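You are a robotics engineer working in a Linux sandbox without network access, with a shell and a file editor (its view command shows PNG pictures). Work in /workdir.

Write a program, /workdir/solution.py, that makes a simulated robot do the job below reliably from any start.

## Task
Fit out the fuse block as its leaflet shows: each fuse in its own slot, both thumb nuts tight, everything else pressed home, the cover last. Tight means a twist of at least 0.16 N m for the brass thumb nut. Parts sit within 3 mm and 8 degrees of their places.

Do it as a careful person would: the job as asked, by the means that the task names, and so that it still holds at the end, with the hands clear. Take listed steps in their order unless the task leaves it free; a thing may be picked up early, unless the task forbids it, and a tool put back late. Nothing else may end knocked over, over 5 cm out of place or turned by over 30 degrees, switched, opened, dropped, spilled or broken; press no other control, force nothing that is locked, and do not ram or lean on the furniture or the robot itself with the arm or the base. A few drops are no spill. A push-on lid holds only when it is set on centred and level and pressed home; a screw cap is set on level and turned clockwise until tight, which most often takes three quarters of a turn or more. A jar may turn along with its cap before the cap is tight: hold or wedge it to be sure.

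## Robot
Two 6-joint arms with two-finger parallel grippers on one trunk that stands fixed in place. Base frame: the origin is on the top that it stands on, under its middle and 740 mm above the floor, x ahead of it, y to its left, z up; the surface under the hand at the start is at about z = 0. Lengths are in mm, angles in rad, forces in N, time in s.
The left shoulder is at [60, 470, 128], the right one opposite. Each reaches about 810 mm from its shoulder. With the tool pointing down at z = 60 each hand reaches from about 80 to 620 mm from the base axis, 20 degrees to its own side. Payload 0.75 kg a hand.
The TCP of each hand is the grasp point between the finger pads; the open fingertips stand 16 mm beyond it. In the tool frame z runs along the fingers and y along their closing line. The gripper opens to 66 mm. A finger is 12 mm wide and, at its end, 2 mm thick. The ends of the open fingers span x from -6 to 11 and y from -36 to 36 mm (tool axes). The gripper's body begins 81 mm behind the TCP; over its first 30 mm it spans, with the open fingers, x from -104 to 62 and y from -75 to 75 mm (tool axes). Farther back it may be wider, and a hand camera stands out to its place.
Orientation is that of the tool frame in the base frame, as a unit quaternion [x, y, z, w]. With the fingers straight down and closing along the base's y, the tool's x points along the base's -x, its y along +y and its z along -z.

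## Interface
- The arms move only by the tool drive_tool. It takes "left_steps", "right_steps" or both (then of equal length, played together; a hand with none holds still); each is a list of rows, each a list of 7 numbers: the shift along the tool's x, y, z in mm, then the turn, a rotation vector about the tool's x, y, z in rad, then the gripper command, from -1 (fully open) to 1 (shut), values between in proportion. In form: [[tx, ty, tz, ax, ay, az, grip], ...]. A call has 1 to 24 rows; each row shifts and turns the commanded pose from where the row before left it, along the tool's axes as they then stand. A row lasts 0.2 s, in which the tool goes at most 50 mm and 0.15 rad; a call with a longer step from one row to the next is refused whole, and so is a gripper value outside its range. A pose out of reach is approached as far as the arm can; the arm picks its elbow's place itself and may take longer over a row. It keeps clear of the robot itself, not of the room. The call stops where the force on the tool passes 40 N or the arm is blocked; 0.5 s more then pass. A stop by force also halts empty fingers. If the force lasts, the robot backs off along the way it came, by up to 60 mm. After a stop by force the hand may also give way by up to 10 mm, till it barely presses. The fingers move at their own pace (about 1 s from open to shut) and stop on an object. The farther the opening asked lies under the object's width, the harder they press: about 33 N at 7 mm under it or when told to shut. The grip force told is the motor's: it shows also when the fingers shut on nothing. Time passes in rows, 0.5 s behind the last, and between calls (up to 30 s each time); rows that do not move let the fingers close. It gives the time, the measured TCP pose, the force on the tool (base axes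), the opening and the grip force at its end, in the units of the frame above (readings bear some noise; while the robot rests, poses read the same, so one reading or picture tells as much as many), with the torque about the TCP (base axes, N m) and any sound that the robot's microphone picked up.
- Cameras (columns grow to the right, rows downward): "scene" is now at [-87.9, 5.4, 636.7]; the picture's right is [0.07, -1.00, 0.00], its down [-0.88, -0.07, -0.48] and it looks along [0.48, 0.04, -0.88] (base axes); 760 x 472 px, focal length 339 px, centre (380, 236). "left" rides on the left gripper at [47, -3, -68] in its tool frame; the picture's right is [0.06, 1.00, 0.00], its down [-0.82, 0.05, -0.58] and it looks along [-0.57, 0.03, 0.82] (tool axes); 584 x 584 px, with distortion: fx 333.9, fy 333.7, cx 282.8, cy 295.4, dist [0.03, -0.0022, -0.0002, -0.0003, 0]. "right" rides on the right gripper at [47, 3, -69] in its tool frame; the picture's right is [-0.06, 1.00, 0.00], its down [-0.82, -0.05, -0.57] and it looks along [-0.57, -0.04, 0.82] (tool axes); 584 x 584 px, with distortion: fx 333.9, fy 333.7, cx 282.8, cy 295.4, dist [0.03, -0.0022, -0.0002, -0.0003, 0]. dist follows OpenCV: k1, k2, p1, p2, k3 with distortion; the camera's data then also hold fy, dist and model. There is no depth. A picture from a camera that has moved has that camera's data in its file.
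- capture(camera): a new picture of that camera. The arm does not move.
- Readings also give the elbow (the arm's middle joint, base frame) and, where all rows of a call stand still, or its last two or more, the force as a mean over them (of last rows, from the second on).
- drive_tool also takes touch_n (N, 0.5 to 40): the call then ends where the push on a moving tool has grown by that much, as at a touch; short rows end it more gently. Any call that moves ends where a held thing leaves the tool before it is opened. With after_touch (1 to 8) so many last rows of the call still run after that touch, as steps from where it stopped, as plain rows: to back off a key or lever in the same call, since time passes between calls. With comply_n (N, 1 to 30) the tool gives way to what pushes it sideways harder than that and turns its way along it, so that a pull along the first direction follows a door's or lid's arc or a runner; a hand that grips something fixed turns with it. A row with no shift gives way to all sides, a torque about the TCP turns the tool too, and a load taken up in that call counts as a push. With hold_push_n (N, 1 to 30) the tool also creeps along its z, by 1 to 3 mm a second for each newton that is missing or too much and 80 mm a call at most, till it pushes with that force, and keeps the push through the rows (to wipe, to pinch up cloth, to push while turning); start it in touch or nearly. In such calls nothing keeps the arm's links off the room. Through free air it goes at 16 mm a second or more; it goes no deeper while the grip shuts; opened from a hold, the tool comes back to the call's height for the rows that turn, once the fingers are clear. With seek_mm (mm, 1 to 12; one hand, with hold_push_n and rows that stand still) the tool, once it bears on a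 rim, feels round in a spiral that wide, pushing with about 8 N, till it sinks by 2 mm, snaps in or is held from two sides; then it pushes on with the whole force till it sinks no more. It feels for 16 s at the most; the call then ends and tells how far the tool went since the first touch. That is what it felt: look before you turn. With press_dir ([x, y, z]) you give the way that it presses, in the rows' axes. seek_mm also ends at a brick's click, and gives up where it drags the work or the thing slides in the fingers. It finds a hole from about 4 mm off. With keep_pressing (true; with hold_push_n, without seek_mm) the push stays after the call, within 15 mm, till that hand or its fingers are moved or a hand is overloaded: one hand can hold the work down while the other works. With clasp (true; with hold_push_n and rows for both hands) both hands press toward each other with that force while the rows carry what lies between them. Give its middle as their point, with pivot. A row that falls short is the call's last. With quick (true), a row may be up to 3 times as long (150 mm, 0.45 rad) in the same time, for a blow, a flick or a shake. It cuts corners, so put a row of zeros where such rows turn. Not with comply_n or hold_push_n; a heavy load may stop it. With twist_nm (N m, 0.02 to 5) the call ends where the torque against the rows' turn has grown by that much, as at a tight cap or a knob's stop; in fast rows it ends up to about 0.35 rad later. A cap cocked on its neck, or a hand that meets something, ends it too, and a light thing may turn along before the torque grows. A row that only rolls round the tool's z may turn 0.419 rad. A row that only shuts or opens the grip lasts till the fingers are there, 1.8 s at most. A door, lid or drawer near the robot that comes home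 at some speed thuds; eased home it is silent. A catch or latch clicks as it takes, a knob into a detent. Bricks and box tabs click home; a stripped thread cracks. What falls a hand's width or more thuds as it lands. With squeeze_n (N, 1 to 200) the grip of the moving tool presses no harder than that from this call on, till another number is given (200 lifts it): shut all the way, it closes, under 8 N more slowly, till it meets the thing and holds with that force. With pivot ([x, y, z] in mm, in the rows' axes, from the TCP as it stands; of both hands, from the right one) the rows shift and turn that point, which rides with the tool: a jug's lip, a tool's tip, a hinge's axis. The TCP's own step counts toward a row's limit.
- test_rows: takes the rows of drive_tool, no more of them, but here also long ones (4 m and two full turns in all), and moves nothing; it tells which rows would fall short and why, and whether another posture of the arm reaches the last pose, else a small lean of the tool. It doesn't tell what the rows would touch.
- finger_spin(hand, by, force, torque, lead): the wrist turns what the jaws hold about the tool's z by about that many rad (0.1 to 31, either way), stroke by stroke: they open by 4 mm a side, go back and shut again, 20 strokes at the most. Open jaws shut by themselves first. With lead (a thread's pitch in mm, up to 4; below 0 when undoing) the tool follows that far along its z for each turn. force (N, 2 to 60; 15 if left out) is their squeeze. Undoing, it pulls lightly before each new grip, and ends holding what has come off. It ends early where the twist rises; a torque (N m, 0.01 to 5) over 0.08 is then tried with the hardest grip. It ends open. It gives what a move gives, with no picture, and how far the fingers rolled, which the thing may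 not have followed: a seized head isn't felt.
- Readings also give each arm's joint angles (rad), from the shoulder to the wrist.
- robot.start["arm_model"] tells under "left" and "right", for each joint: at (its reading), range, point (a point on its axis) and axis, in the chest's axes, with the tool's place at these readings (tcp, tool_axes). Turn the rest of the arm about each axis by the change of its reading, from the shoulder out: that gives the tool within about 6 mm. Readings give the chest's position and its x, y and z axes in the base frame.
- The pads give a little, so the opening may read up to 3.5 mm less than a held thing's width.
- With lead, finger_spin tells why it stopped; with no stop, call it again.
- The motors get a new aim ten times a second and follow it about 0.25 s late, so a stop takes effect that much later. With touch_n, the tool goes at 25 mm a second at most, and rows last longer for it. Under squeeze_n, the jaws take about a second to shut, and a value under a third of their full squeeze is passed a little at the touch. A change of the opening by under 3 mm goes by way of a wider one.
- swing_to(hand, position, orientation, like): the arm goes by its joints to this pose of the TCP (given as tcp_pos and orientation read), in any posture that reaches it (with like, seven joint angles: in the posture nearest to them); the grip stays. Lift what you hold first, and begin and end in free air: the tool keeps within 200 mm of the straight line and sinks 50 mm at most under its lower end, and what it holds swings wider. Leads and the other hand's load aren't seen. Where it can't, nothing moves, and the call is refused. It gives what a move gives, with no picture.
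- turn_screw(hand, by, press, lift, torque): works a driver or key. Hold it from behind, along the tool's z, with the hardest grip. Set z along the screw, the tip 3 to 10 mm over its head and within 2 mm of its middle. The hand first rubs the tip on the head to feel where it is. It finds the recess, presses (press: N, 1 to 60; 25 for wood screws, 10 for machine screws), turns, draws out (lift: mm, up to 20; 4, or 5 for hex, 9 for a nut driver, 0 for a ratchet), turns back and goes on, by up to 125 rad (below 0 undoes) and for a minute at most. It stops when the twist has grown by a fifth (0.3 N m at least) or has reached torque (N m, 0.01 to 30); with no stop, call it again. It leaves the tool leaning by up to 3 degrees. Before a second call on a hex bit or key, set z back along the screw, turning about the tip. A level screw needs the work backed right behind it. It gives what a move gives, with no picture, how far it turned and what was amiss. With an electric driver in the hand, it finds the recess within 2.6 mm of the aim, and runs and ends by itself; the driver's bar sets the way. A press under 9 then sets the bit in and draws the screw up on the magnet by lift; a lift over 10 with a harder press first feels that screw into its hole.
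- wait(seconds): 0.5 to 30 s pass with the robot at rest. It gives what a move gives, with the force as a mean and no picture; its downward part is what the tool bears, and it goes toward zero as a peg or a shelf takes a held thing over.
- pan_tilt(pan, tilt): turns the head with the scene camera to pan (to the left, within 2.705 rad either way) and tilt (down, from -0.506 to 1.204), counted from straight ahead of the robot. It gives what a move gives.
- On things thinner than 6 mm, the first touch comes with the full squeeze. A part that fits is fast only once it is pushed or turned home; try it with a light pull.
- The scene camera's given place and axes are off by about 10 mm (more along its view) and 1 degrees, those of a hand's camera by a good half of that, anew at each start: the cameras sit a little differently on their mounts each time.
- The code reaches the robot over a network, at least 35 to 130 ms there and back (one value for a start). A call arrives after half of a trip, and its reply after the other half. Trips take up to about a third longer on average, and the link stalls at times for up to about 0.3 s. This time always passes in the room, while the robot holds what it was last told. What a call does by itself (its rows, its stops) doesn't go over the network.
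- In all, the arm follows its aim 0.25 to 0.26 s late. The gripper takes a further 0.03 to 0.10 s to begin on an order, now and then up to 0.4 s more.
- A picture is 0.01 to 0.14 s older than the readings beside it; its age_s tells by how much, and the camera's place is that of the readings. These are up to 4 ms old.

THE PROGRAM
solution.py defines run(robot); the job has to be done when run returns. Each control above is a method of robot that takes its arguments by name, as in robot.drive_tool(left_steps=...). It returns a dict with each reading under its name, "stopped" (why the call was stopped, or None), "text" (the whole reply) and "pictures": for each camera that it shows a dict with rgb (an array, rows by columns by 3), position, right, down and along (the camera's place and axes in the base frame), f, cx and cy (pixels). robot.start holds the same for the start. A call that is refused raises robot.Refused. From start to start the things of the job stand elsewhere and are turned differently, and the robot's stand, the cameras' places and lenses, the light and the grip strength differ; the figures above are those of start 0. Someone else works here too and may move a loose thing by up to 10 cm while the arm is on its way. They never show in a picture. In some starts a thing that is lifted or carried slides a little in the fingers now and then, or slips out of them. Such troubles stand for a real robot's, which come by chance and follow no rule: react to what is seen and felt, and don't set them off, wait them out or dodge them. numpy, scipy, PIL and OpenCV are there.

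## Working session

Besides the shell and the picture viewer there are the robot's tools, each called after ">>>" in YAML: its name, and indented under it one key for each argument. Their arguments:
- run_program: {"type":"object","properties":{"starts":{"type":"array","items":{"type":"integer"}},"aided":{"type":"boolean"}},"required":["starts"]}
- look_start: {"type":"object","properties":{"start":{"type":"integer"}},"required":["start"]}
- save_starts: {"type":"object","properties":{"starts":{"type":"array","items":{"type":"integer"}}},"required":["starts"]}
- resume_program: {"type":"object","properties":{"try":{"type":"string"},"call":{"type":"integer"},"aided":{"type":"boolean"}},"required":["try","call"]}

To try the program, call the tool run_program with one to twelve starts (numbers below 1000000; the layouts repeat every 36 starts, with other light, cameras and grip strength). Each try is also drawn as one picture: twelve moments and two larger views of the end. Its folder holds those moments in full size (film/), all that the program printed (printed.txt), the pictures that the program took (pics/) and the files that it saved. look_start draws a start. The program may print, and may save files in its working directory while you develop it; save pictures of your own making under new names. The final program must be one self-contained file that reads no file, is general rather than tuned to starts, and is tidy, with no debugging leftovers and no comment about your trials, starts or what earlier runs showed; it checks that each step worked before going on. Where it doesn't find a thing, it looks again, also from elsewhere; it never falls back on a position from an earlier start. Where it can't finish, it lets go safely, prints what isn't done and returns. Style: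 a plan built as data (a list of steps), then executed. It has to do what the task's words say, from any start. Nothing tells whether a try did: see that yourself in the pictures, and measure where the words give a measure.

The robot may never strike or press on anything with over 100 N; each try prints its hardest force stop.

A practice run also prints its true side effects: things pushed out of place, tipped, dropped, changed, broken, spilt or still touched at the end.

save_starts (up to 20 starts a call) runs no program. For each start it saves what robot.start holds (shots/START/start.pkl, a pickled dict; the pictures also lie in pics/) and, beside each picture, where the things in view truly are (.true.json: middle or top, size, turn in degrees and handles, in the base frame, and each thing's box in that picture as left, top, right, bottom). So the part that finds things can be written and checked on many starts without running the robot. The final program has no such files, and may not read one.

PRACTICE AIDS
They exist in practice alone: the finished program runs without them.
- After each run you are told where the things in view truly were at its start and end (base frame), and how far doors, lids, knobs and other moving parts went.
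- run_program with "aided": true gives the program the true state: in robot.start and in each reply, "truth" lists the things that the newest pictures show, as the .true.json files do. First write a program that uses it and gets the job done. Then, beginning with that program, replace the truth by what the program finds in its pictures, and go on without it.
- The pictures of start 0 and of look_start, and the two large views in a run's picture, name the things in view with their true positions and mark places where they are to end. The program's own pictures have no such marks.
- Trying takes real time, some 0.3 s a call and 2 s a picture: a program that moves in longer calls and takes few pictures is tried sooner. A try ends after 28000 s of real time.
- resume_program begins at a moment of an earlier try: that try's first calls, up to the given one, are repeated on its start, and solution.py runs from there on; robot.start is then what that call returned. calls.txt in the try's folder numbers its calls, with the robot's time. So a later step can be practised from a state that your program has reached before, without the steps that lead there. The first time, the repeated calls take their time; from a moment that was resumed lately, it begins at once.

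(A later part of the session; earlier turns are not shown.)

View /workdir/view/a.png

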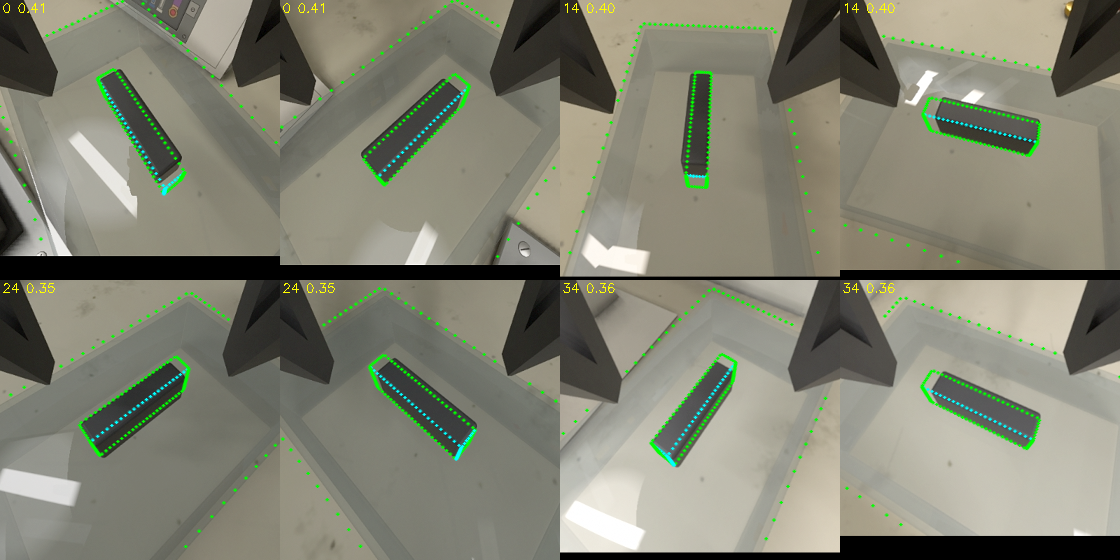

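```bash
cd /workdir; ls; ls src dev; cat build.sh; wc -l src/* dev/*.py
```

```text
build.sh
dev
mont.py
pics
runs
shots
solution.py
src
start0
view
dev:
__pycache__
a1.py
a10.py
a11.py
a2.py
a3.py
a4.py
a5.py
a6.py
a7.py
a8.py
a9.py
b1.py
b2.py
b3.py
b4.py
b5.py
b6.py
b7.py
b8.py
blk.py
ex.py
fb.py
layouts.py
lib.py
mounts.pkl
obs.pkl
obs2.pkl
off.py
plot.py
t1.py
t2.py
t3.py
t4.py

src:
p1_base.py
p2_arm.py
p3_vision.py
p4_shapes.py
p5_room.py
p6_parts.py
#!/bin/bash
cd /workdir; python3 - <<'PY'
import glob
open('/workdir/dev/fb.py','w').write('\n\n'.join(open(f).read() for f in sorted(glob.glob('/workdir/src/p*.py'))))
PY
    82 src/p1_base.py
   178 src/p2_arm.py
   296 src/p3_vision.py
   121 src/p4_shapes.py
    91 src/p5_room.py
    15 src/p6_parts.py
    32 dev/a1.py
    28 dev/a10.py
    22 dev/a11.py
     6 dev/a2.py
    13 dev/a3.py
    26 dev/a4.py
    41 dev/a5.py
     4 dev/a6.py
    51 dev/a7.py
    44 dev/a8.py
     6 dev/a9.py
     8 dev/b1.py
    10 dev/b2.py
    10 dev/b3.py
    24 dev/b4.py
    16 dev/b5.py
    13 dev/b6.py
     7 dev/b7.py
    13 dev/b8.py
    76 dev/blk.py
   145 dev/ex.py
   793 dev/fb.py
     7 dev/layouts.py
   111 dev/lib.py
    64 dev/off.py
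    15 dev/plot.py
    22 dev/t1.py
    17 dev/t2.py
    13 dev/t3.py
    34 dev/t4.py
  2454 total
```

```bash
cd /workdir; cat src/p1_base.py src/p2_arm.py
```

```text
"""Fit out the fuse block: strip, thumb nuts, boots, fuses, relays, flasher, cover.

Lengths are in mm and angles in rad. A pose is a 4 x 4 matrix, in the base frame unless its name says otherwise.
"""
from dataclasses import dataclass, field
from functools import cached_property
from itertools import product

import cv2
import numpy as np
from scipy.ndimage import maximum_filter1d
from scipy.spatial.transform import Rotation

cv2.setNumThreads(1)
PI = np.pi
DEG = PI / 180


class Setback(Exception):
    """A step did not work out; the message says what was seen or felt."""


# ---------------------------------------------------------------- poses

def shift(x=0.0, y=0.0, z=0.0):
    pose = np.eye(4)
    pose[:3, 3] = x, y, z
    return pose


def turn(x=0.0, y=0.0, z=0.0):
    pose = np.eye(4)
    pose[:3, :3] = cv2.Rodrigues(np.array([x, y, z], float))[0]
    return pose


def inv(pose):
    out = np.eye(4)
    out[:3, :3] = pose[:3, :3].T
    out[:3, 3] = -pose[:3, 3] @ pose[:3, :3]
    return out


def apply(pose, points):
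    return np.asarray(points, float) @ pose[:3, :3].T + pose[:3, 3]


def rotvec(pose):
    return Rotation.from_matrix(pose[:3, :3]).as_rotvec()


def nudge(pose, step):
    """The pose shifted by step[:3] and turned about its own origin by step[3:], both along the outer axes."""
    out = turn(*step[3:]) @ pose
    out[:3, 3] = pose[:3, 3] + step[:3]
    return out


def gap(start, end):
    """The step for which nudge(start, step) is end."""
    return np.r_[end[:3, 3] - start[:3, 3], rotvec(end[:3, :3] @ start[:3, :3].T)]


def heading(pose):
    return np.arctan2(pose[1, 0], pose[0, 0])


def wrap(angle, period=2 * PI):
    return (angle + period / 2) % period - period / 2


def norm(vectors):
    return np.linalg.norm(vectors, axis=-1)


def jacobian(function, x, step=1e-2):
    value = function(x)
    return value, np.array([function(x + step * unit) - value for unit in np.eye(len(x))]).T / step


DOWN = turn(y=PI)
LEVER = np.array([1, 1, 1, 200, 200, 200.0])   # weighs shifts against turns
# ---------------------------------------------------------------- arm

MOVING_JOINTS = [0, 1, 3, 4, 5, 6]
UPPER_ARM = np.array([59.55, 0, 300.0])
FOREARM = 300.0
HAND_LENGTH = 199.7
FULL_OPENING = 66.0
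STIFFNESS = np.array([43, 265, 227, 10, 37, 10.4]) * 1000   # of the joints, N mm a rad


class Chain:
    """Kinematics of one arm: waist, shoulder, elbow and a spherical wrist."""

    def __init__(self, model, chest):
        self.shoulder = np.array(model["point"][1]) + chest
        self.sense = np.sign(model["axis"][0][2])
        self.limits = np.array(model["range"])[MOVING_JOINTS]

    def frames(self, q):
        """The frames of waist, shoulder, elbow, forearm roll, wrist, hand roll and TCP."""
        steps = (shift(*self.shoulder) @ turn(z=self.sense * q[0]), turn(y=q[1]), shift(*UPPER_ARM) @ turn(y=q[2]),
                 shift(z=FOREARM) @ turn(z=self.sense * q[3]), turn(y=q[4]), turn(z=self.sense * q[5]),
                 shift(z=HAND_LENGTH))
        frames = [steps[0]]
        for step in steps[1:]:
            frames.append(frames[-1] @ step)
        return frames

    def pose(self, q):
        return self.frames(q)[-1]

    def jacobian(self, q):
        frames = self.frames(q)
        axes = np.array([f[:3, 2] * self.sense if j in (0, 3, 5) else f[:3, 1] for j, f in enumerate(frames[:6])])
        levers = frames[6][:3, 3] - np.array([f[:3, 3] for f in frames[:6]])
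        return np.vstack([np.cross(axes, levers).T, axes.T])

    def solve(self, pose, near=None, margin=0.06):
        """Joint angles for the pose with the elbow up and the wrist as it is in near; None if out of reach."""
        wrist = apply(pose, [0, 0, -HAND_LENGTH]) - self.shoulder
        upper, span = norm(UPPER_ARM), norm(wrist)
        if not 150 < span < upper + FOREARM - 10:
            return None
        azimuth = np.arctan2(wrist[1], wrist[0])
        slope = np.arctan2(norm(wrist[:2]), wrist[2])
        shoulder = (slope - np.arccos((upper ** 2 + span ** 2 - FOREARM ** 2) / (2 * upper * span))
                    - np.arctan2(UPPER_ARM[0], UPPER_ARM[2]))
        forearm = slope + np.arccos((FOREARM ** 2 + span ** 2 - upper ** 2) / (2 * FOREARM * span))
        rest = (turn(z=azimuth) @ turn(y=forearm)).T @ pose
        options = []
        for flip in (1,) if near is None else (1, -1):
            q = np.array([self.sense * azimuth, shoulder, forearm - shoulder,
                          self.sense * np.arctan2(flip * rest[1, 2], flip * rest[0, 2]),
                          flip * np.arccos(np.clip(rest[2, 2], -1, 1)),
                          self.sense * np.arctan2(flip * rest[2, 1], -flip * rest[2, 0])])
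            options.append(q)
        q = min(options, key=lambda q: 0 if near is None else abs(q[3] - near[3]))
        return q if np.all((q > self.limits[:, 0] + margin) & (q < self.limits[:, 1] - margin)) else None


class Arm:
    """One arm with its hand camera. q holds the motors' readings; the true joints lie at q + offsets."""

    def __init__(self, robot, side):
        self.robot, self.side = robot, side
        start = robot.start
        self.chain = Chain(start["arm_model"][side], np.array([0, 0, round(start["chest position"][2])]))
        self.offsets = np.zeros(6)
        self.lag = np.zeros(6)   # aim minus reading, for each joint
        self.bias = np.zeros(6)   # what the lag has been beyond the expected
        self.grip = -1.0
        self.read(start)
        self.given_mount = inv(self.chain.pose(self.q)) @ given_pose(start["pictures"][side])
        self.mount = self.given_mount
        self.table_colour = None   # as this hand's camera sees it

    def read(self, reply):
        read_pose = shift(*reply[self.side + "_tcp_pos"])
        read_pose[:3, :3] = Rotation.from_quat(reply[self.side + "_orientation"]).as_matrix()
        q = np.array(reply[self.side + "_joint angles"])[MOVING_JOINTS]
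        weights = np.array([15, 15, 15, 1500, 1500, 1500])   # the pose's reading refines the joints' coarser ones
        matrix = np.vstack([self.chain.jacobian(q) * weights[:, None], 1000 * np.eye(6)])
        wanted = np.r_[gap(self.chain.pose(q), read_pose) * weights, np.zeros(6)]
        self.q = q + np.linalg.lstsq(matrix, wanted, rcond=None)[0]
        self.opening = reply[self.side + "_opening"]
        self.force = np.array(reply[self.side + "_contact_force"])
        self.reply = reply

    def pose(self, q=None):
        return self.chain.pose((self.q if q is None else q) + self.offsets)

    def solve(self, pose, near=None):
        q = self.chain.solve(pose, near)
        return None if q is None else q - self.offsets

    def look(self):
        return View(self.robot.capture(camera=self.side)["pictures"][self.side], self, self.q)

    def rows(self, aims):
        """Rows that lead the commanded pose through the given joint aims."""
        rows, last = [], self.q + self.lag
        for aim in aims:
            if len(rows) and np.abs(aim - last).max() < 1e-6:
                continue
            for count in range(1, 60):
                poses = [self.chain.pose(last + (aim - last) * i / count) for i in range(count + 1)]
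                steps = [inv(a) @ b for a, b in zip(poses, poses[1:])]
                if all(norm(s[:3, 3]) < 45 and norm(rotvec(s)) < 0.145 for s in steps):
                    break
            rows += [[*map(float, s[:3, 3]), *map(float, rotvec(s)), self.grip] for s in steps]
            last = aim
        return rows

    def drive(self, aims, rest=0, **options):
        """Plays the aims, then rests for some rows. Gives the reason for a stop, or None."""
        rows = self.rows(aims) + [[0.0] * 6 + [self.grip]] * rest
        aim = aims[-1] if len(aims) else self.q + self.lag
        for first in range(0, len(rows), 24):
            reply = self.robot.drive_tool(**{self.side + "_steps": rows[first:first + 24]}, **options)
            self.read(reply)
            if reply["stopped"]:
                self.lag = np.zeros(6)
                return reply["stopped"]
        self.lag = aim - self.q
        return None

    def set_opening(self, opening, **options):
        self.grip = float(np.clip(1 - 2 * opening / FULL_OPENING, -1, 1))
        return self.drive([], rest=1, **options)

    def expected_lag(self, q, direction):
        """How far each joint trails its aim: by its sag, and by its friction in the direction of travel."""
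        reach = norm((self.chain.frames(q)[4][:3, 3] - self.chain.shoulder)[:2])
        sag = np.array([0, -0.047 * reach, -10.5, 0, 0, 0])
        friction = np.array([4.5, 0.028 * reach, 9.0, 2.5, 2.0, 4.0])
        return (sag + friction * direction) / 1000 + self.bias

    def swing(self, q):
        """Goes to the joint angles by the joints, which also makes the commanded pose known."""
        self.bias = np.zeros(6)
        aim = q + self.expected_lag(q, 0)
        pose = self.chain.pose(aim)
        self.read(self.robot.swing_to(hand=self.side, position=pose[:3, 3].tolist(),
                                      orientation=Rotation.from_matrix(pose[:3, :3]).as_quat().tolist(),
                                      like=np.insert(aim, 2, 0).tolist()))
        self.lag = aim - self.q

    def ease(self, goal, speed=25.0, learn=True, **options):
        """One steady move to the joint angles, leading each joint by its lag."""
        before, way = self.q, goal - self.q
        direction = np.sign(way) * (np.abs(way) > [0.001, 0.0015, 0.002, 0.002, 0.002, 0.004])
        lead = self.expected_lag(goal, direction)
        count = int(np.clip(norm(gap(self.pose(), self.pose(goal)) * LEVER) / (0.2 * speed) + 1.5, 1, 20))
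        stop = self.drive([before + lead + way * i / count for i in range(count + 1)], **options)
        if learn and not stop:
            self.bias += 0.5 * np.abs(direction) * np.clip(goal - self.q, -0.01, 0.01)
        return stop

    def settle(self, pose, tolerance=0.7, tries=6):
        """Eases to the pose till the TCP lies within the tolerance."""
        goal = self.solve(pose, self.q)
        for _ in range(tries):
            self.ease(goal)
            if norm((self.pose() - pose)[:3, 3] * [1, 1, 0.5]) < tolerance:
                break

    def press(self, force):
        """Bears down where the tool stands, beyond the joints' friction."""
        load = self.chain.jacobian(self.q)[2] * -force / STIFFNESS
        return self.drive([self.q + load + self.expected_lag(self.q, np.array([0, 1, 0, 0, 0, 0]) * (force > 0))], rest=1)

    def follow(self, path, rest=1):
        """Travels through the postures."""
        stop = self.drive([q + self.expected_lag(q, 0) for q in path], rest)
        if stop:
            raise Setback(f"the {self.side} arm was stopped on its way: {stop}")
        if norm(gap(self.pose(), self.pose(path[-1])) * LEVER) > 20:
            self.swing(path[-1])
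```

```bash
cd /workdir; cat src/p3_vision.py
```

```text
# ---------------------------------------------------------------- pictures

def given_pose(picture):
    pose = shift(*picture["position"])
    pose[:3, :3] = Rotation.from_matrix(np.array([picture["right"], picture["down"], picture["along"]]).T).as_matrix()
    return pose


def ramp(values, zero, one):
    return np.clip((values - zero) / (one - zero), 0, 1)


TABLE_COLOUR = np.array([0.78, 0.74, 0.62], np.float32)
PAINTS = {   # middle and half width of the hue (degrees), then the ranges of saturation and value
    "red": (0, 11, (0.45, 1.1), (0.2, 9)),
    "orange": (24, 9, (0.66, 1.1), (0.3, 9)),
    "copper": (21, 10, (0.4, 0.75), (0.2, 9)),
    "brass": (43, 10, (0.5, 1.1), (0.1, 9)),
    "yellow": (49, 9, (0.52, 1.1), (0.3, 9)),
    "green": (155, 25, (0.28, 1.1), (0.15, 9)),
    "blue": (218, 16, (0.42, 1.1), (0.2, 9)),
    "purple": (284, 24, (0.22, 1.1), (0.15, 9)),
    "grey": (0, 360, (-1, 0.145), (0.35, 9)),
    "black": (0, 360, (-1, 0.6), (-1, 0.42)),
}


class View:
    """A picture of a hand camera with its lens and the posture in which it was taken."""

    def __init__(self, picture, arm, q):
        self.rgb, self.arm, self.q, self.opening = picture["rgb"], arm, q, arm.opening
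        self.focal = np.array([picture["f"], picture.get("fy", picture["f"])])
        self.centre = np.array([picture["cx"], picture["cy"]])
        self.dist = np.array(picture.get("dist", np.zeros(5)), float)
        self.paints = {}

    @property
    def pose(self):
        return self.hand @ self.arm.mount

    @property
    def hand(self):
        return self.arm.pose(self.q)

    @cached_property
    def fingers(self):
        return finger_mask(self)

    @cached_property
    def tones(self):
        return np.log(blur(self.rgb, 0.6) + 25)

    @cached_property
    def hsv(self):
        return cv2.cvtColor(blur(self.rgb, 0.7) * TABLE_COLOUR / self.arm.table_colour, cv2.COLOR_RGB2HSV)

    def table_colour(self):
        pixels = self.rgb[::4, ::4][~self.fingers[::4, ::4]]
        return np.median(pixels[pixels.sum(1) >= np.percentile(pixels.sum(1), 35)], 0).astype(np.float32)

    def paint(self, name):
        """From 0 to 1, how much each pixel has that colour."""
        if name not in self.paints:
            middle, half, (pale, strong), (dark, light) = PAINTS[name]
            hue, saturation, value = cv2.split(self.hsv)
            soft = 0.03 if name == "grey" else 0.1
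            self.paints[name] = (ramp(np.abs(wrap(hue - middle, 360)), 1.25 * half, 0.75 * half)
                                 * ramp(saturation, pale - soft, pale + soft) * ramp(saturation, strong + soft, strong - soft)
                                 * ramp(value, dark - 0.08, dark + 0.08) * ramp(value, light + 0.15, light - 0.15))
        return self.paints[name]

    def project(self, points, pose=None):
        local = apply(inv(self.pose if pose is None else pose), points)
        x, y = np.moveaxis(local[..., :2] / np.maximum(local[..., 2:], 1.0), -1, 0)
        k1, k2, p1, p2, k3 = self.dist
        r2 = np.minimum(x * x + y * y, 4.0)
        scale = 1 + r2 * (k1 + r2 * (k2 + r2 * k3))
        return np.stack([x * scale + 2 * p1 * x * y + p2 * (r2 + 2 * x * x),
                         y * scale + 2 * p2 * x * y + p1 * (r2 + 2 * y * y)], -1) * self.focal + self.centre

    def shows(self, pixels, border=8):
        """Which pixels lie in the picture and beside the hand's own fingers."""
        size = np.array(self.rgb.shape[1::-1])
        cells = np.clip(np.int32(pixels), 0, size - 1)
        return np.all((pixels > border) & (pixels < size - border), -1) & ~self.fingers[cells[..., 1], cells[..., 0]]

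    def on_plane(self, pixels, height):
        """Where the rays through the pixels meet a level plane."""
        matrix = np.array([[self.focal[0], 0, self.centre[0]], [0, self.focal[1], self.centre[1]], [0, 0, 1]])
        flat = cv2.undistortPoints(np.array(pixels, float).reshape(-1, 1, 2), matrix, self.dist).reshape(-1, 2)
        pose = self.pose
        rays = np.c_[flat, np.ones(len(flat))] @ pose[:3, :3].T
        return pose[:3, 3] + rays * ((height - pose[2, 3]) / np.minimum(rays[:, 2:], -0.02))

    def from_above(self, image, xs, ys, height):
        """The image as seen straight from above on a level plane: rows follow xs, columns ys."""
        pixels = self.project(np.stack(np.broadcast_arrays(xs[:, None], ys[None], height), -1))
        return sample(image, pixels)


def sample(image, pixels):
    pixels = pixels.astype(np.float32)
    return cv2.remap(image, pixels[..., 0], pixels[..., 1], cv2.INTER_LINEAR, borderMode=cv2.BORDER_REPLICATE)


def blur(image, sigma):
    return cv2.GaussianBlur(np.asarray(image, np.float32), (0, 0), sigma)


def find_edges(image, pixels, normals, reach):
    """The steepest rise of the image along each normal: its place and its steepness (0 where there is none)."""
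    steps = np.arange(-reach - 1, reach + 1.01, 0.5)
    values = sample(image, pixels[:, None] + normals[:, None] * steps[None, :, None])
    slopes, steps = values[:, 2:] - values[:, :-2], steps[1:-1]
    best = np.clip(np.argmax(slopes * (1 - 0.3 * (steps / reach) ** 2), 1), 1, len(steps) - 2)
    before, peak, after = (slopes[np.arange(len(best)), best + k] for k in (-1, 0, 1))
    inside = np.all((pixels > reach) & (pixels < np.array(image.shape[1::-1]) - reach - 1), 1)
    found = inside & (peak >= before) & (peak >= after)
    offset = steps[best] + 0.25 * (before - after) / np.minimum(before - 2 * peak + after, -1e-3)
    return pixels + normals * offset[:, None], np.where(found, np.maximum(peak, 0), 0)


def align(view, image, camera, points, tangents, normals, reaches, prior, contrast=12.0):
    """Moves a camera pose till the model's edges, bright on their normals' side, lie on those of the image.

    Gives the pose, its information matrix (for steps scaled by LEVER) and which points found their edge.
    """
    first = camera
    for reach in reaches:
        pixels = view.project(points, camera)
        along = view.project(points + 0.1 * tangents, camera) - pixels
        across = along[:, ::-1] * [1, -1] / np.maximum(norm(along), 1e-9)[:, None]
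        across *= np.sign(np.sum((view.project(points + 0.1 * normals, camera) - pixels) * across, 1))[:, None]
        edges, steepness = find_edges(image, pixels, across, reach)
        for _ in range(3):
            misses, slopes = jacobian(
                lambda step: np.sum((view.project(points, nudge(camera, step / LEVER)) - edges) * across, 1), np.zeros(6))
            weights = np.clip(steepness / contrast - 0.3, 0, 1) / (1 + (misses / (0.2 * reach)) ** 2)
            information = slopes.T @ (slopes * weights[:, None])
            pull = prior * gap(first, camera) * LEVER
            step = np.linalg.solve(information + prior * np.eye(6), -slopes.T @ (weights * misses) - pull)
            camera = nudge(camera, step / LEVER)
    return camera, information, (weights > 0) & (np.abs(misses) < 1)


# ---------------------------------------------------------------- the block's printed top and the fingers

BLOCK_TOP = 40.0
FUSE_X, FUSE_YS = -24.0, 76.0 - 23.0 * np.arange(6)
SOCKET_X, RELAY_YS, FLASHER_Y = 21.8, (69.05, 25.0), -21.05


def block_print():
    """The printed rectangles in the block's frame: x, y, length, width and whether they are light (1) or dark (-1)."""
    shapes = []
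    for y in FUSE_YS:
        shapes += [(FUSE_X, y, 23.9, 10.75, 1), (-40.6, y, 6.0, 16.3, 1)]
        shapes += [(FUSE_X + side * 4.63, y, 6.6, 2.1, -1) for side in (-1, 1)]
    for y in (*RELAY_YS, FLASHER_Y):
        shapes.append((SOCKET_X, y, 32.2, 32.2, 1))
    for side in (-1, 1):
        shapes.append((SOCKET_X, FLASHER_Y + side * 6.0, 7.2, 2.1, -1))
        for y in RELAY_YS:
            shapes += [(SOCKET_X, y + side * 8.42, 7.2, 2.1, -1), (SOCKET_X + side * 8.42, y, 2.1, 7.2, -1)]
    return shapes


def print_edges():
    points, normals = [], []
    for (x, y, length, width, light), side, axis in product(block_print(), (-1, 1), (0, 1)):
        outward, along = np.eye(3)[axis] * side, np.eye(3)[1 - axis]
        depth, span = (length, width) if axis == 0 else (width, length)
        count = int(span / 2.5)
        for i in range(count):
            points.append([x, y, 0] + outward * depth / 2 + along * ((i + 0.5) / count - 0.5) * (span - 1.5))
            normals.append(-light * outward)
    return np.array(points), np.cross(normals, [0, 0, 1]), np.array(normals)


PRINT_EDGES = print_edges()


def search_block(view):
    """A first guess at the block's pose, from matching its print over the table."""
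    def detail(image):
        return blur(image, 1) - blur(image, 5)

    xs, ys = np.arange(60.0, 460), np.arange(-260.0, 260)
    brightness = np.log(view.rgb.max(-1).astype(np.float32) + 20)
    best = (0, None)
    for height in BLOCK_TOP + np.array([-16, -8, 0, 8, 16]):
        top = np.clip(detail(view.from_above(brightness, xs, ys, height)), -0.15, 0.15)
        for yaw in np.arange(-12, 13, 3) * DEG:
            pattern = np.zeros((130, 210), np.float32)
            for x, y, length, width, light in block_print():
                corners = apply(turn(z=yaw), [[x + a * length / 2, y + b * width / 2, 0]
                                              for a, b in ((1, 1), (1, -1), (-1, -1), (-1, 1))])
                cv2.fillConvexPoly(pattern, np.int32((corners[:, 1::-1] + [105, 65]) * 16), float(light > 0), shift=4)
            _, score, _, (column, row) = cv2.minMaxLoc(cv2.matchTemplate(top, detail(pattern), cv2.TM_CCORR))
            if score > best[0]:
                best = score, shift(xs[row + 65], ys[column + 105], height) @ turn(z=yaw)
    return best[1]


def finger_outline(opening):
    """Points, tangents and outward normals of the fingers' outline near their tips, in the tool frame."""
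    lines = (([-2.48, 0.06, 15.1], [-10.2, 1.08, -18.9], 18), ([-0.5, 0, 17.1], [6.8, 0, 17.1], 8),
             ([8.81, 2.16, 14.1], [17.56, 9.42, -18.9], 18))
    points, tangents = [], []
    for side, (start, end, count) in product((-1, 1), lines):
        line = (np.linspace(start, end, count) + [0, opening / 2, 0]) * [1, side, 1]
        points.append(line)
        tangents.append(np.tile((line[-1] - line[0]) / norm(line[-1] - line[0]), (count, 1)))
    points = np.vstack(points)
    return points, np.vstack(tangents), np.c_[points[:, 0] - 4, 0 * points[:, 1], 5 + 0 * points[:, 2]]


def finger_mask(view):
    """True where the picture shows the hand's own fingers."""
    mask = np.zeros(view.rgb.shape[:2], np.uint8)
    corners = np.array([[-3, -0.5, 18], [9.3, -0.5, 18], [-3, 3, 18], [9.3, 3, 18],
                        [-18, 0, -45], [26, 0, -45], [-18, 24, -45], [26, 24, -45]])
    for side in (-1, 1):
        pixels = view.project((corners + [0, view.opening / 2, 0]) * [1, side, 1], view.arm.mount)
        cv2.fillConvexPoly(mask, cv2.convexHull(np.int32(pixels)), 1)
    return mask > 0


def sight_block(view, block, share):
    """The camera's pose in the block's frame and its information, or None if too little of the print shows."""
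    camera = inv(block) @ view.pose
    free = view.shows(view.project(PRINT_EDGES[0], camera))
    if free.sum() < 100:
        return None
    camera, information, found = align(view, blur(view.rgb.max(-1), 0.7), camera,
                                       *(part[free] for part in PRINT_EDGES), (8, 5, 3, 2, 2), 1e-3)
    return (camera, information) if found.sum() > max(100, share * free.sum()) else None


def sight_fingers(views):
    """The camera's pose in the tool frame and its information, from pictures taken with open fingers."""
    image = blur(np.percentile([view.rgb.mean(-1) for view in views], 85, axis=0), 0.8)
    outline = finger_outline(np.mean([view.opening for view in views]))
    camera, information, found = align(views[0], image, views[0].arm.given_mount, *outline, (45, 25, 12, 6, 3, 3), 0.02)
    return (camera, information) if found.mean() > 0.7 else None


class Calibration:
    """Fits the block's pose, the joints' offsets and the cameras' mounts to all sightings so far."""

    SPREAD = np.r_[[0.03] * 6, [4.0] * 3, [0.008] * 3]   # of an arm's offsets and of its camera's mount

    def __init__(self, arms):
        self.arms, self.block = arms, None
        self.sightings, self.fingers = [], {}
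        self.values = np.zeros(3 + 12 * len(arms))

    @staticmethod
    def whiten(information, floor):
        """The root of the information once a floor of uncertainty (mm) is added to the picture's own."""
        covariance = 2 * np.linalg.inv(information + 1e-3 * np.eye(6)) + floor ** 2 * np.eye(6)
        return np.linalg.cholesky(np.linalg.inv(covariance)).T

    def add_block(self, view, search=False):
        guess = search_block(view) if search else self.block
        sighting = sight_block(view, guess, 0.7 if search else 0.45)
        if sighting is None:
            return False
        if self.block is None:
            self.values[:3] = guess[0, 3], guess[1, 3], heading(guess) * 200
        self.sightings.append((view.arm, view.q, sighting[0], self.whiten(sighting[1], 0.35)))
        self.update()
        return True

    def add_fingers(self, views):
        sighting = sight_fingers(views)
        if sighting is not None:
            self.fingers[views[0].arm] = sighting[0], self.whiten(sighting[1], 0.1)
        return sighting is not None

    def misfit(self, values):
        self.block = shift(values[0], values[1], BLOCK_TOP) @ turn(z=values[2] / 200)
        for arm, own in zip(self.arms, values[3:].reshape(-1, 12) * self.SPREAD):
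            arm.offsets, arm.mount = own[:6], nudge(arm.given_mount, own[6:])
        to_block = inv(self.block)
        parts = [values[3:]]
        parts += [root @ (gap(seen, arm.mount) * LEVER) for arm, (seen, root) in self.fingers.items()]
        parts += [root @ (gap(seen, to_block @ arm.pose(q) @ arm.mount) * LEVER) for arm, q, seen, root in self.sightings]
        return np.concatenate(parts)

    def update(self):
        for _ in range(2):
            misses, slopes = jacobian(self.misfit, self.values, 1e-3)
            self.values -= np.linalg.lstsq(slopes, misses, rcond=None)[0]
        self.misfit(self.values)
```

```bash
cd /workdir; cat src/p4_shapes.py src/p5_room.py src/p6_parts.py
```

```text
# ---------------------------------------------------------------- shapes and their fit to pictures

class Solid:
    """A convex solid between two level outlines, with sample points along its edges."""

    def __init__(self, outline, low, high, taper=1.0, paint=None, at=np.eye(4)):
        count = len(outline)
        foot = apply(at, np.c_[outline, np.full(count, low)])
        top = apply(at, np.c_[np.array(outline) * taper, np.full(count, high)])
        self.corners, self.paint = np.vstack([foot, top]), paint
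        sides = np.cross(np.roll(foot, -1, 0) - foot, top - foot)
        sides /= norm(sides)[:, None]
        up = at[:3, 2]
        self.normals = np.vstack([sides, up, -up])
        self.levels = np.max(self.corners @ self.normals.T, 0)
        samples = []
        for i in range(count):
            after = (i + 1) % count
            for start, end, face, soft in ((foot[i], foot[after], -up, 0), (top[i], top[after], up, 0),
                                           (foot[i], top[i], sides[i - 1], count > 4)):
                length = norm(end - start)
                pieces = int(round(length / max(1.5, length / 24)))
                for share in (np.arange(pieces) + 0.5) / max(pieces, 1):
                    samples.append([*(start + share * (end - start)), *(end - start) / length, *sides[i], *face, soft])
        self.points, self.tangents, self.face_a, self.face_b, soft = np.split(np.array(samples), [3, 6, 9, 12], 1)
        self.soft = soft[:, 0] > 0

    def hides(self, points, eye):
        """Which points lie behind or inside the solid, as seen from the eye."""
        height = points @ self.normals.T - self.levels + 0.05
        rate = (eye - points) @ self.normals.T
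        cross = -height / np.where(np.abs(rate) < 1e-9, 1e-9, rate)
        return np.max(np.where(rate < 0, cross, 0), 1) < np.min(np.where(rate >= 0, cross, 1), 1)


def box(length, width, low, high, **options):
    return Solid(np.array([[1, 1], [-1, 1], [-1, -1], [1, -1]]) * [length / 2, width / 2], low, high, **options)


def drum(radius, low, high, **options):
    angles = np.linspace(0, 2 * PI, max(12, int(3 * radius)), endpoint=False)
    return Solid(radius * np.c_[np.cos(angles), np.sin(angles)], low, high, **options)


def visible_edges(view, solids, pose, screens=()):
    """For each solid, the points of its edges that the view shows, their pixels and the outward normals there."""
    eye = apply(inv(pose), view.pose[:3, 3])
    for solid in solids:
        front_a, front_b = (np.sum((eye - solid.points) * face, 1) > 0 for face in (solid.face_a, solid.face_b))
        rim = front_a ^ front_b
        keep = rim | (front_a & ~solid.soft)
        for other in solids:
            if other is not solid:
                keep &= ~other.hides(solid.points, eye)
        points = apply(pose, solid.points)
        for screen in screens:
            keep &= ~screen.hides(points, view.pose[:3, 3])
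        pixels = view.project(points)
        keep &= view.shows(pixels)
        along = view.project(apply(pose, solid.points + 0.1 * solid.tangents)) - pixels
        across = along[:, ::-1] * [1, -1] / np.maximum(norm(along), 1e-9)[:, None]
        across *= np.sign(np.sum((pixels - view.project(apply(pose, solid.corners.mean(0)))) * across, 1))[:, None]
        if keep.any():
            yield solid, solid.points[keep], pixels[keep], across[keep], rim[keep], np.minimum(norm(along[keep]) * 10, 2)


def edge_profiles(view, solids, pose, reach, screens):
    """How much the picture looks like each edge point along its normal, and how a step of the pose moves it there."""
    steps = np.arange(-4 * reach - 4, 4 * reach + 5) / 4
    profiles, slopes, weights = [], [], []
    for solid, points, pixels, across, rim, weight in visible_edges(view, solids, pose, screens):
        line = pixels[:, None] + across[:, None] * steps[None, :, None]
        tones = sample(view.tones, line)
        contrast = norm(tones[:, 8:] - tones[:, :-8])
        profile = contrast / (maximum_filter1d(contrast, 17, axis=1) + 0.12)
        if solid.paint:
            paint = sample(view.paint(solid.paint), line)
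            fall = paint[:, :-8] - paint[:, 8:]
            profile = np.where(rim[:, None], 0.5 * profile + 0.9 * fall, 0.6 * profile * paint[:, 4:-4])
        profiles.append(profile)
        weights.append(weight)
        slopes.append(jacobian(lambda step: np.sum(view.project(apply(moved(pose, step), points)) * across, 1),
                               np.zeros(6), 1e-3)[1])
    return profiles, slopes, weights


def moved(pose, step):
    """The pose shifted and turned along its own axes."""
    return pose @ shift(*step[:3]) @ turn(*step[3:])


def fit(solids, views, pose, spread, screens=(), rounds=4):
    """Moves a shape, by about the spread along and about its own axes, to where its edges match the views best.

    Gives the pose and the match, which is near 1 for clear edges and near 0.3 or less for none.
    """
    random = np.random.default_rng(0)
    spread = np.array(spread, float)
    total, width, match = np.zeros(6), spread, 0.0
    for _ in range(rounds):
        scale = max(view.focal[0] / norm(view.pose[:3, 3] - pose[:3, 3]) for view in views)
        size = max(norm(solid.corners).max() for solid in solids)
        reach = int(np.clip(2.5 * scale * (width[:3].max() + size * width[3:].max()), 3, 40))
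        parts = [edge_profiles(view, solids, pose, reach, screens) for view in views]
        if not any(part[0] for part in parts):
            return pose, 0.0
        profiles, slopes, weights = (np.concatenate(sum((part[k] for part in parts), [])) for k in range(3))
        profiles = np.pad(profiles, ((0, 0), (1, 2)))
        rows = np.arange(len(profiles))[:, None]
        best, span = np.zeros(6), width
        for _ in range(6):
            steps = best + np.vstack([np.zeros(6), random.normal(size=(150, 6))]) * span
            places = np.clip(4 * (slopes @ steps.T + reach) + 1, 0, profiles.shape[1] - 2)
            cells = np.int32(places)
            values = profiles[rows, cells] * (cells + 1 - places) + profiles[rows, cells + 1] * (places - cells)
            matches = weights @ values / (weights.sum() + 10)
            order = np.argsort(0.004 * np.sum(((total + steps) / np.maximum(spread, 1e-9)) ** 2, 1) - matches)
            best, match = steps[order[0]], matches[order[0]]
            span = 0.3 * span + 0.6 * steps[order[:12]].std(0)
        pose, total, width = moved(pose, best), total + best, 0.4 * width
    return pose, match
# ---------------------------------------------------------------- keeping clear

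def lattice(low, high, pitch):
    """Points on the surface of a box."""
    axes = [np.linspace(a, b, int(np.ceil((b - a) / pitch)) + 1) for a, b in zip(low, high)]
    points = np.array(list(product(*axes)))
    return points[np.any((points == low) | (points == high), 1)]


def finger_points():
    """Points on the finger that lies toward the tool's +y, when the jaws are shut."""
    depths = np.r_[0:20:4, 20:101:10]
    return np.array([[x, y, 17 - depth] for depth in depths
                     for x in np.linspace(max(-2 - 0.24 * depth, -22), min(8.3 + 0.28 * depth, 26), 3)
                     for y in (0, min(2 + 0.28 * depth + 0.002 * depth ** 2, 28))])


FINGER = finger_points()
PALM = np.vstack([lattice([-25, -75, -115], [25, 75, -81], 17), lattice([34, -15, -95], [62, 15, -58], 15),
                  lattice([-104, -26, -160], [-25, 26, -111], 18), lattice([-40, -45, -215], [40, 45, -115], 25)])
STUD_XS, STUD_Y, STUD_TOP, WASHER_TOP = (28.1, -28.1), -73.0, 28.5, 2.3
PLATE_TOP = 8.0


def hand_points(opening):
    finger = FINGER + [0, opening / 2, 0]
    return np.vstack([finger, finger * [1, -1, 1], PALM])


def fixtures(block):
    """The robot's own base parts and the block, as solids in the base frame."""
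    def post(x, y, radius, height):
        return Solid(radius * np.array([[np.cos(a), np.sin(a)] for a in np.arange(8) * PI / 4 + PI / 8]) / 0.92,
                     0, height, at=shift(x, y))

    solids = [post(0, 0, 48, 50), post(0, 0, 32, 130), post(-15, 0, 30, 400)]
    for y in (-470, 470):
        solids += [post(60, y, 100, 20), post(60, y, 78, 150)]
    if block is not None:
        solids += [box(108, 190, -30, 0, at=block), box(118, 198, -30, -26, at=block),
                   box(142, 258, -BLOCK_TOP, PLATE_TOP - BLOCK_TOP, at=block), box(28, 240, -30, -23, at=block)]
        solids += [box(6, 6, 0, STUD_TOP, at=block @ shift(x, STUD_Y)) for x in STUD_XS]
    return solids


def clearance(points, solids):
    """About how far the points stay from the solids; below zero where they enter one."""
    return min([np.min(np.max(points @ solid.normals.T - solid.levels, 1)) for solid in solids], default=np.inf)


def upright(point, yaw=0.0, lean=0.0, toward=None):
    """A tool pose with the camera looking along the yaw, and the wrist leant toward a bearing (or along the yaw)."""
    toward = yaw if toward is None else toward
    return shift(*point) @ turn(z=toward) @ turn(y=lean) @ turn(z=yaw - toward) @ DOWN


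def raised(arm, q, height):
    """The posture lifted to at least that height, and drawn in where it would be out of reach."""
    pose = arm.pose(q)
    inward = (arm.chain.shoulder - pose[:3, 3]) * [1, 1, 0]
    for pull in range(0, 200, 15):
        lifted = arm.solve(shift(*inward / norm(inward) * pull) @ shift(z=max(0, height - pose[2, 3])) @ pose, q)
        if lifted is not None:
            return lifted
    return q


def route(arm, goal, points, solids):
    """Postures that lead the hand's points to the goal clear of the solids and the table."""
    def room(q):
        placed = apply(arm.pose(q), points)
        return min(clearance(placed, solids), placed[:, 2].min())

    def path_room(path):
        worst = np.inf
        for start, end in zip([arm.q, *path], path):
            for share in np.linspace(0, 1, int(np.abs(end - start).max() / 0.04) + 2)[1:]:
                q = start + share * (end - start)
                off_ends = min(norm(arm.pose(q)[:3, 3] - place) * 0.3 + near for place, near in ends)
                worst = min(worst, room(q) - min(30, off_ends - 2))
        return worst

    ends = [(arm.pose(q)[:3, 3], room(q)) for q in (arm.q, goal)]
    best = (-np.inf, None)
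    for height in (0, 110, 160, 210, 270):
        path = [raised(arm, arm.q, height), raised(arm, goal, height), goal] if height else [goal]
        spare = path_room(path)
        if spare >= 0:
            return path
        best = max(best, (spare, path), key=lambda option: option[0])
    return best[1]
# ---------------------------------------------------------------- the parts; each has its origin at its foot, z up as fitted

def fuse_shape(colour):
    return [box(19, 6, -6, 6, paint=colour)] + [box(5.2, 0.8, -14, -6, at=shift(side * 4.63)) for side in (-1, 1)]


RELAY_SHAPE = [box(28, 28, 11.5, 36.5, paint="black")]
RELAY_BLADES = [box(6.3, 0.8, 0, 11.5, at=turn(z=k * PI / 2) @ shift(y=8.42)) for k in range(4)]
FLASHER_SHAPE = [drum(15, 11.5, 45)]
FLASHER_BLADES = [box(6.3, 0.8, 0, 11.5, at=shift(y=side * 6.0)) for side in (-1, 1)]
NUT_SHAPE = [drum(11.8, 4, 13, paint="brass"), drum(3.2, 13, 13.1)]
BOOT_SHAPE = [drum(7.5, 0, 15, taper=0.83, paint="red")]
STRIP_SHAPE = [box(24, 18, 0, 14, paint="purple"), box(76, 16, 0, 1.6, paint="copper")]
STRIP_SHAPE += [drum(4, 1.6, 1.7, at=shift(x)) for x in STUD_XS]
COVER_SHAPE = [box(197, 117, 0, 70), box(60, 10, 70, 95, paint="black")]
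```

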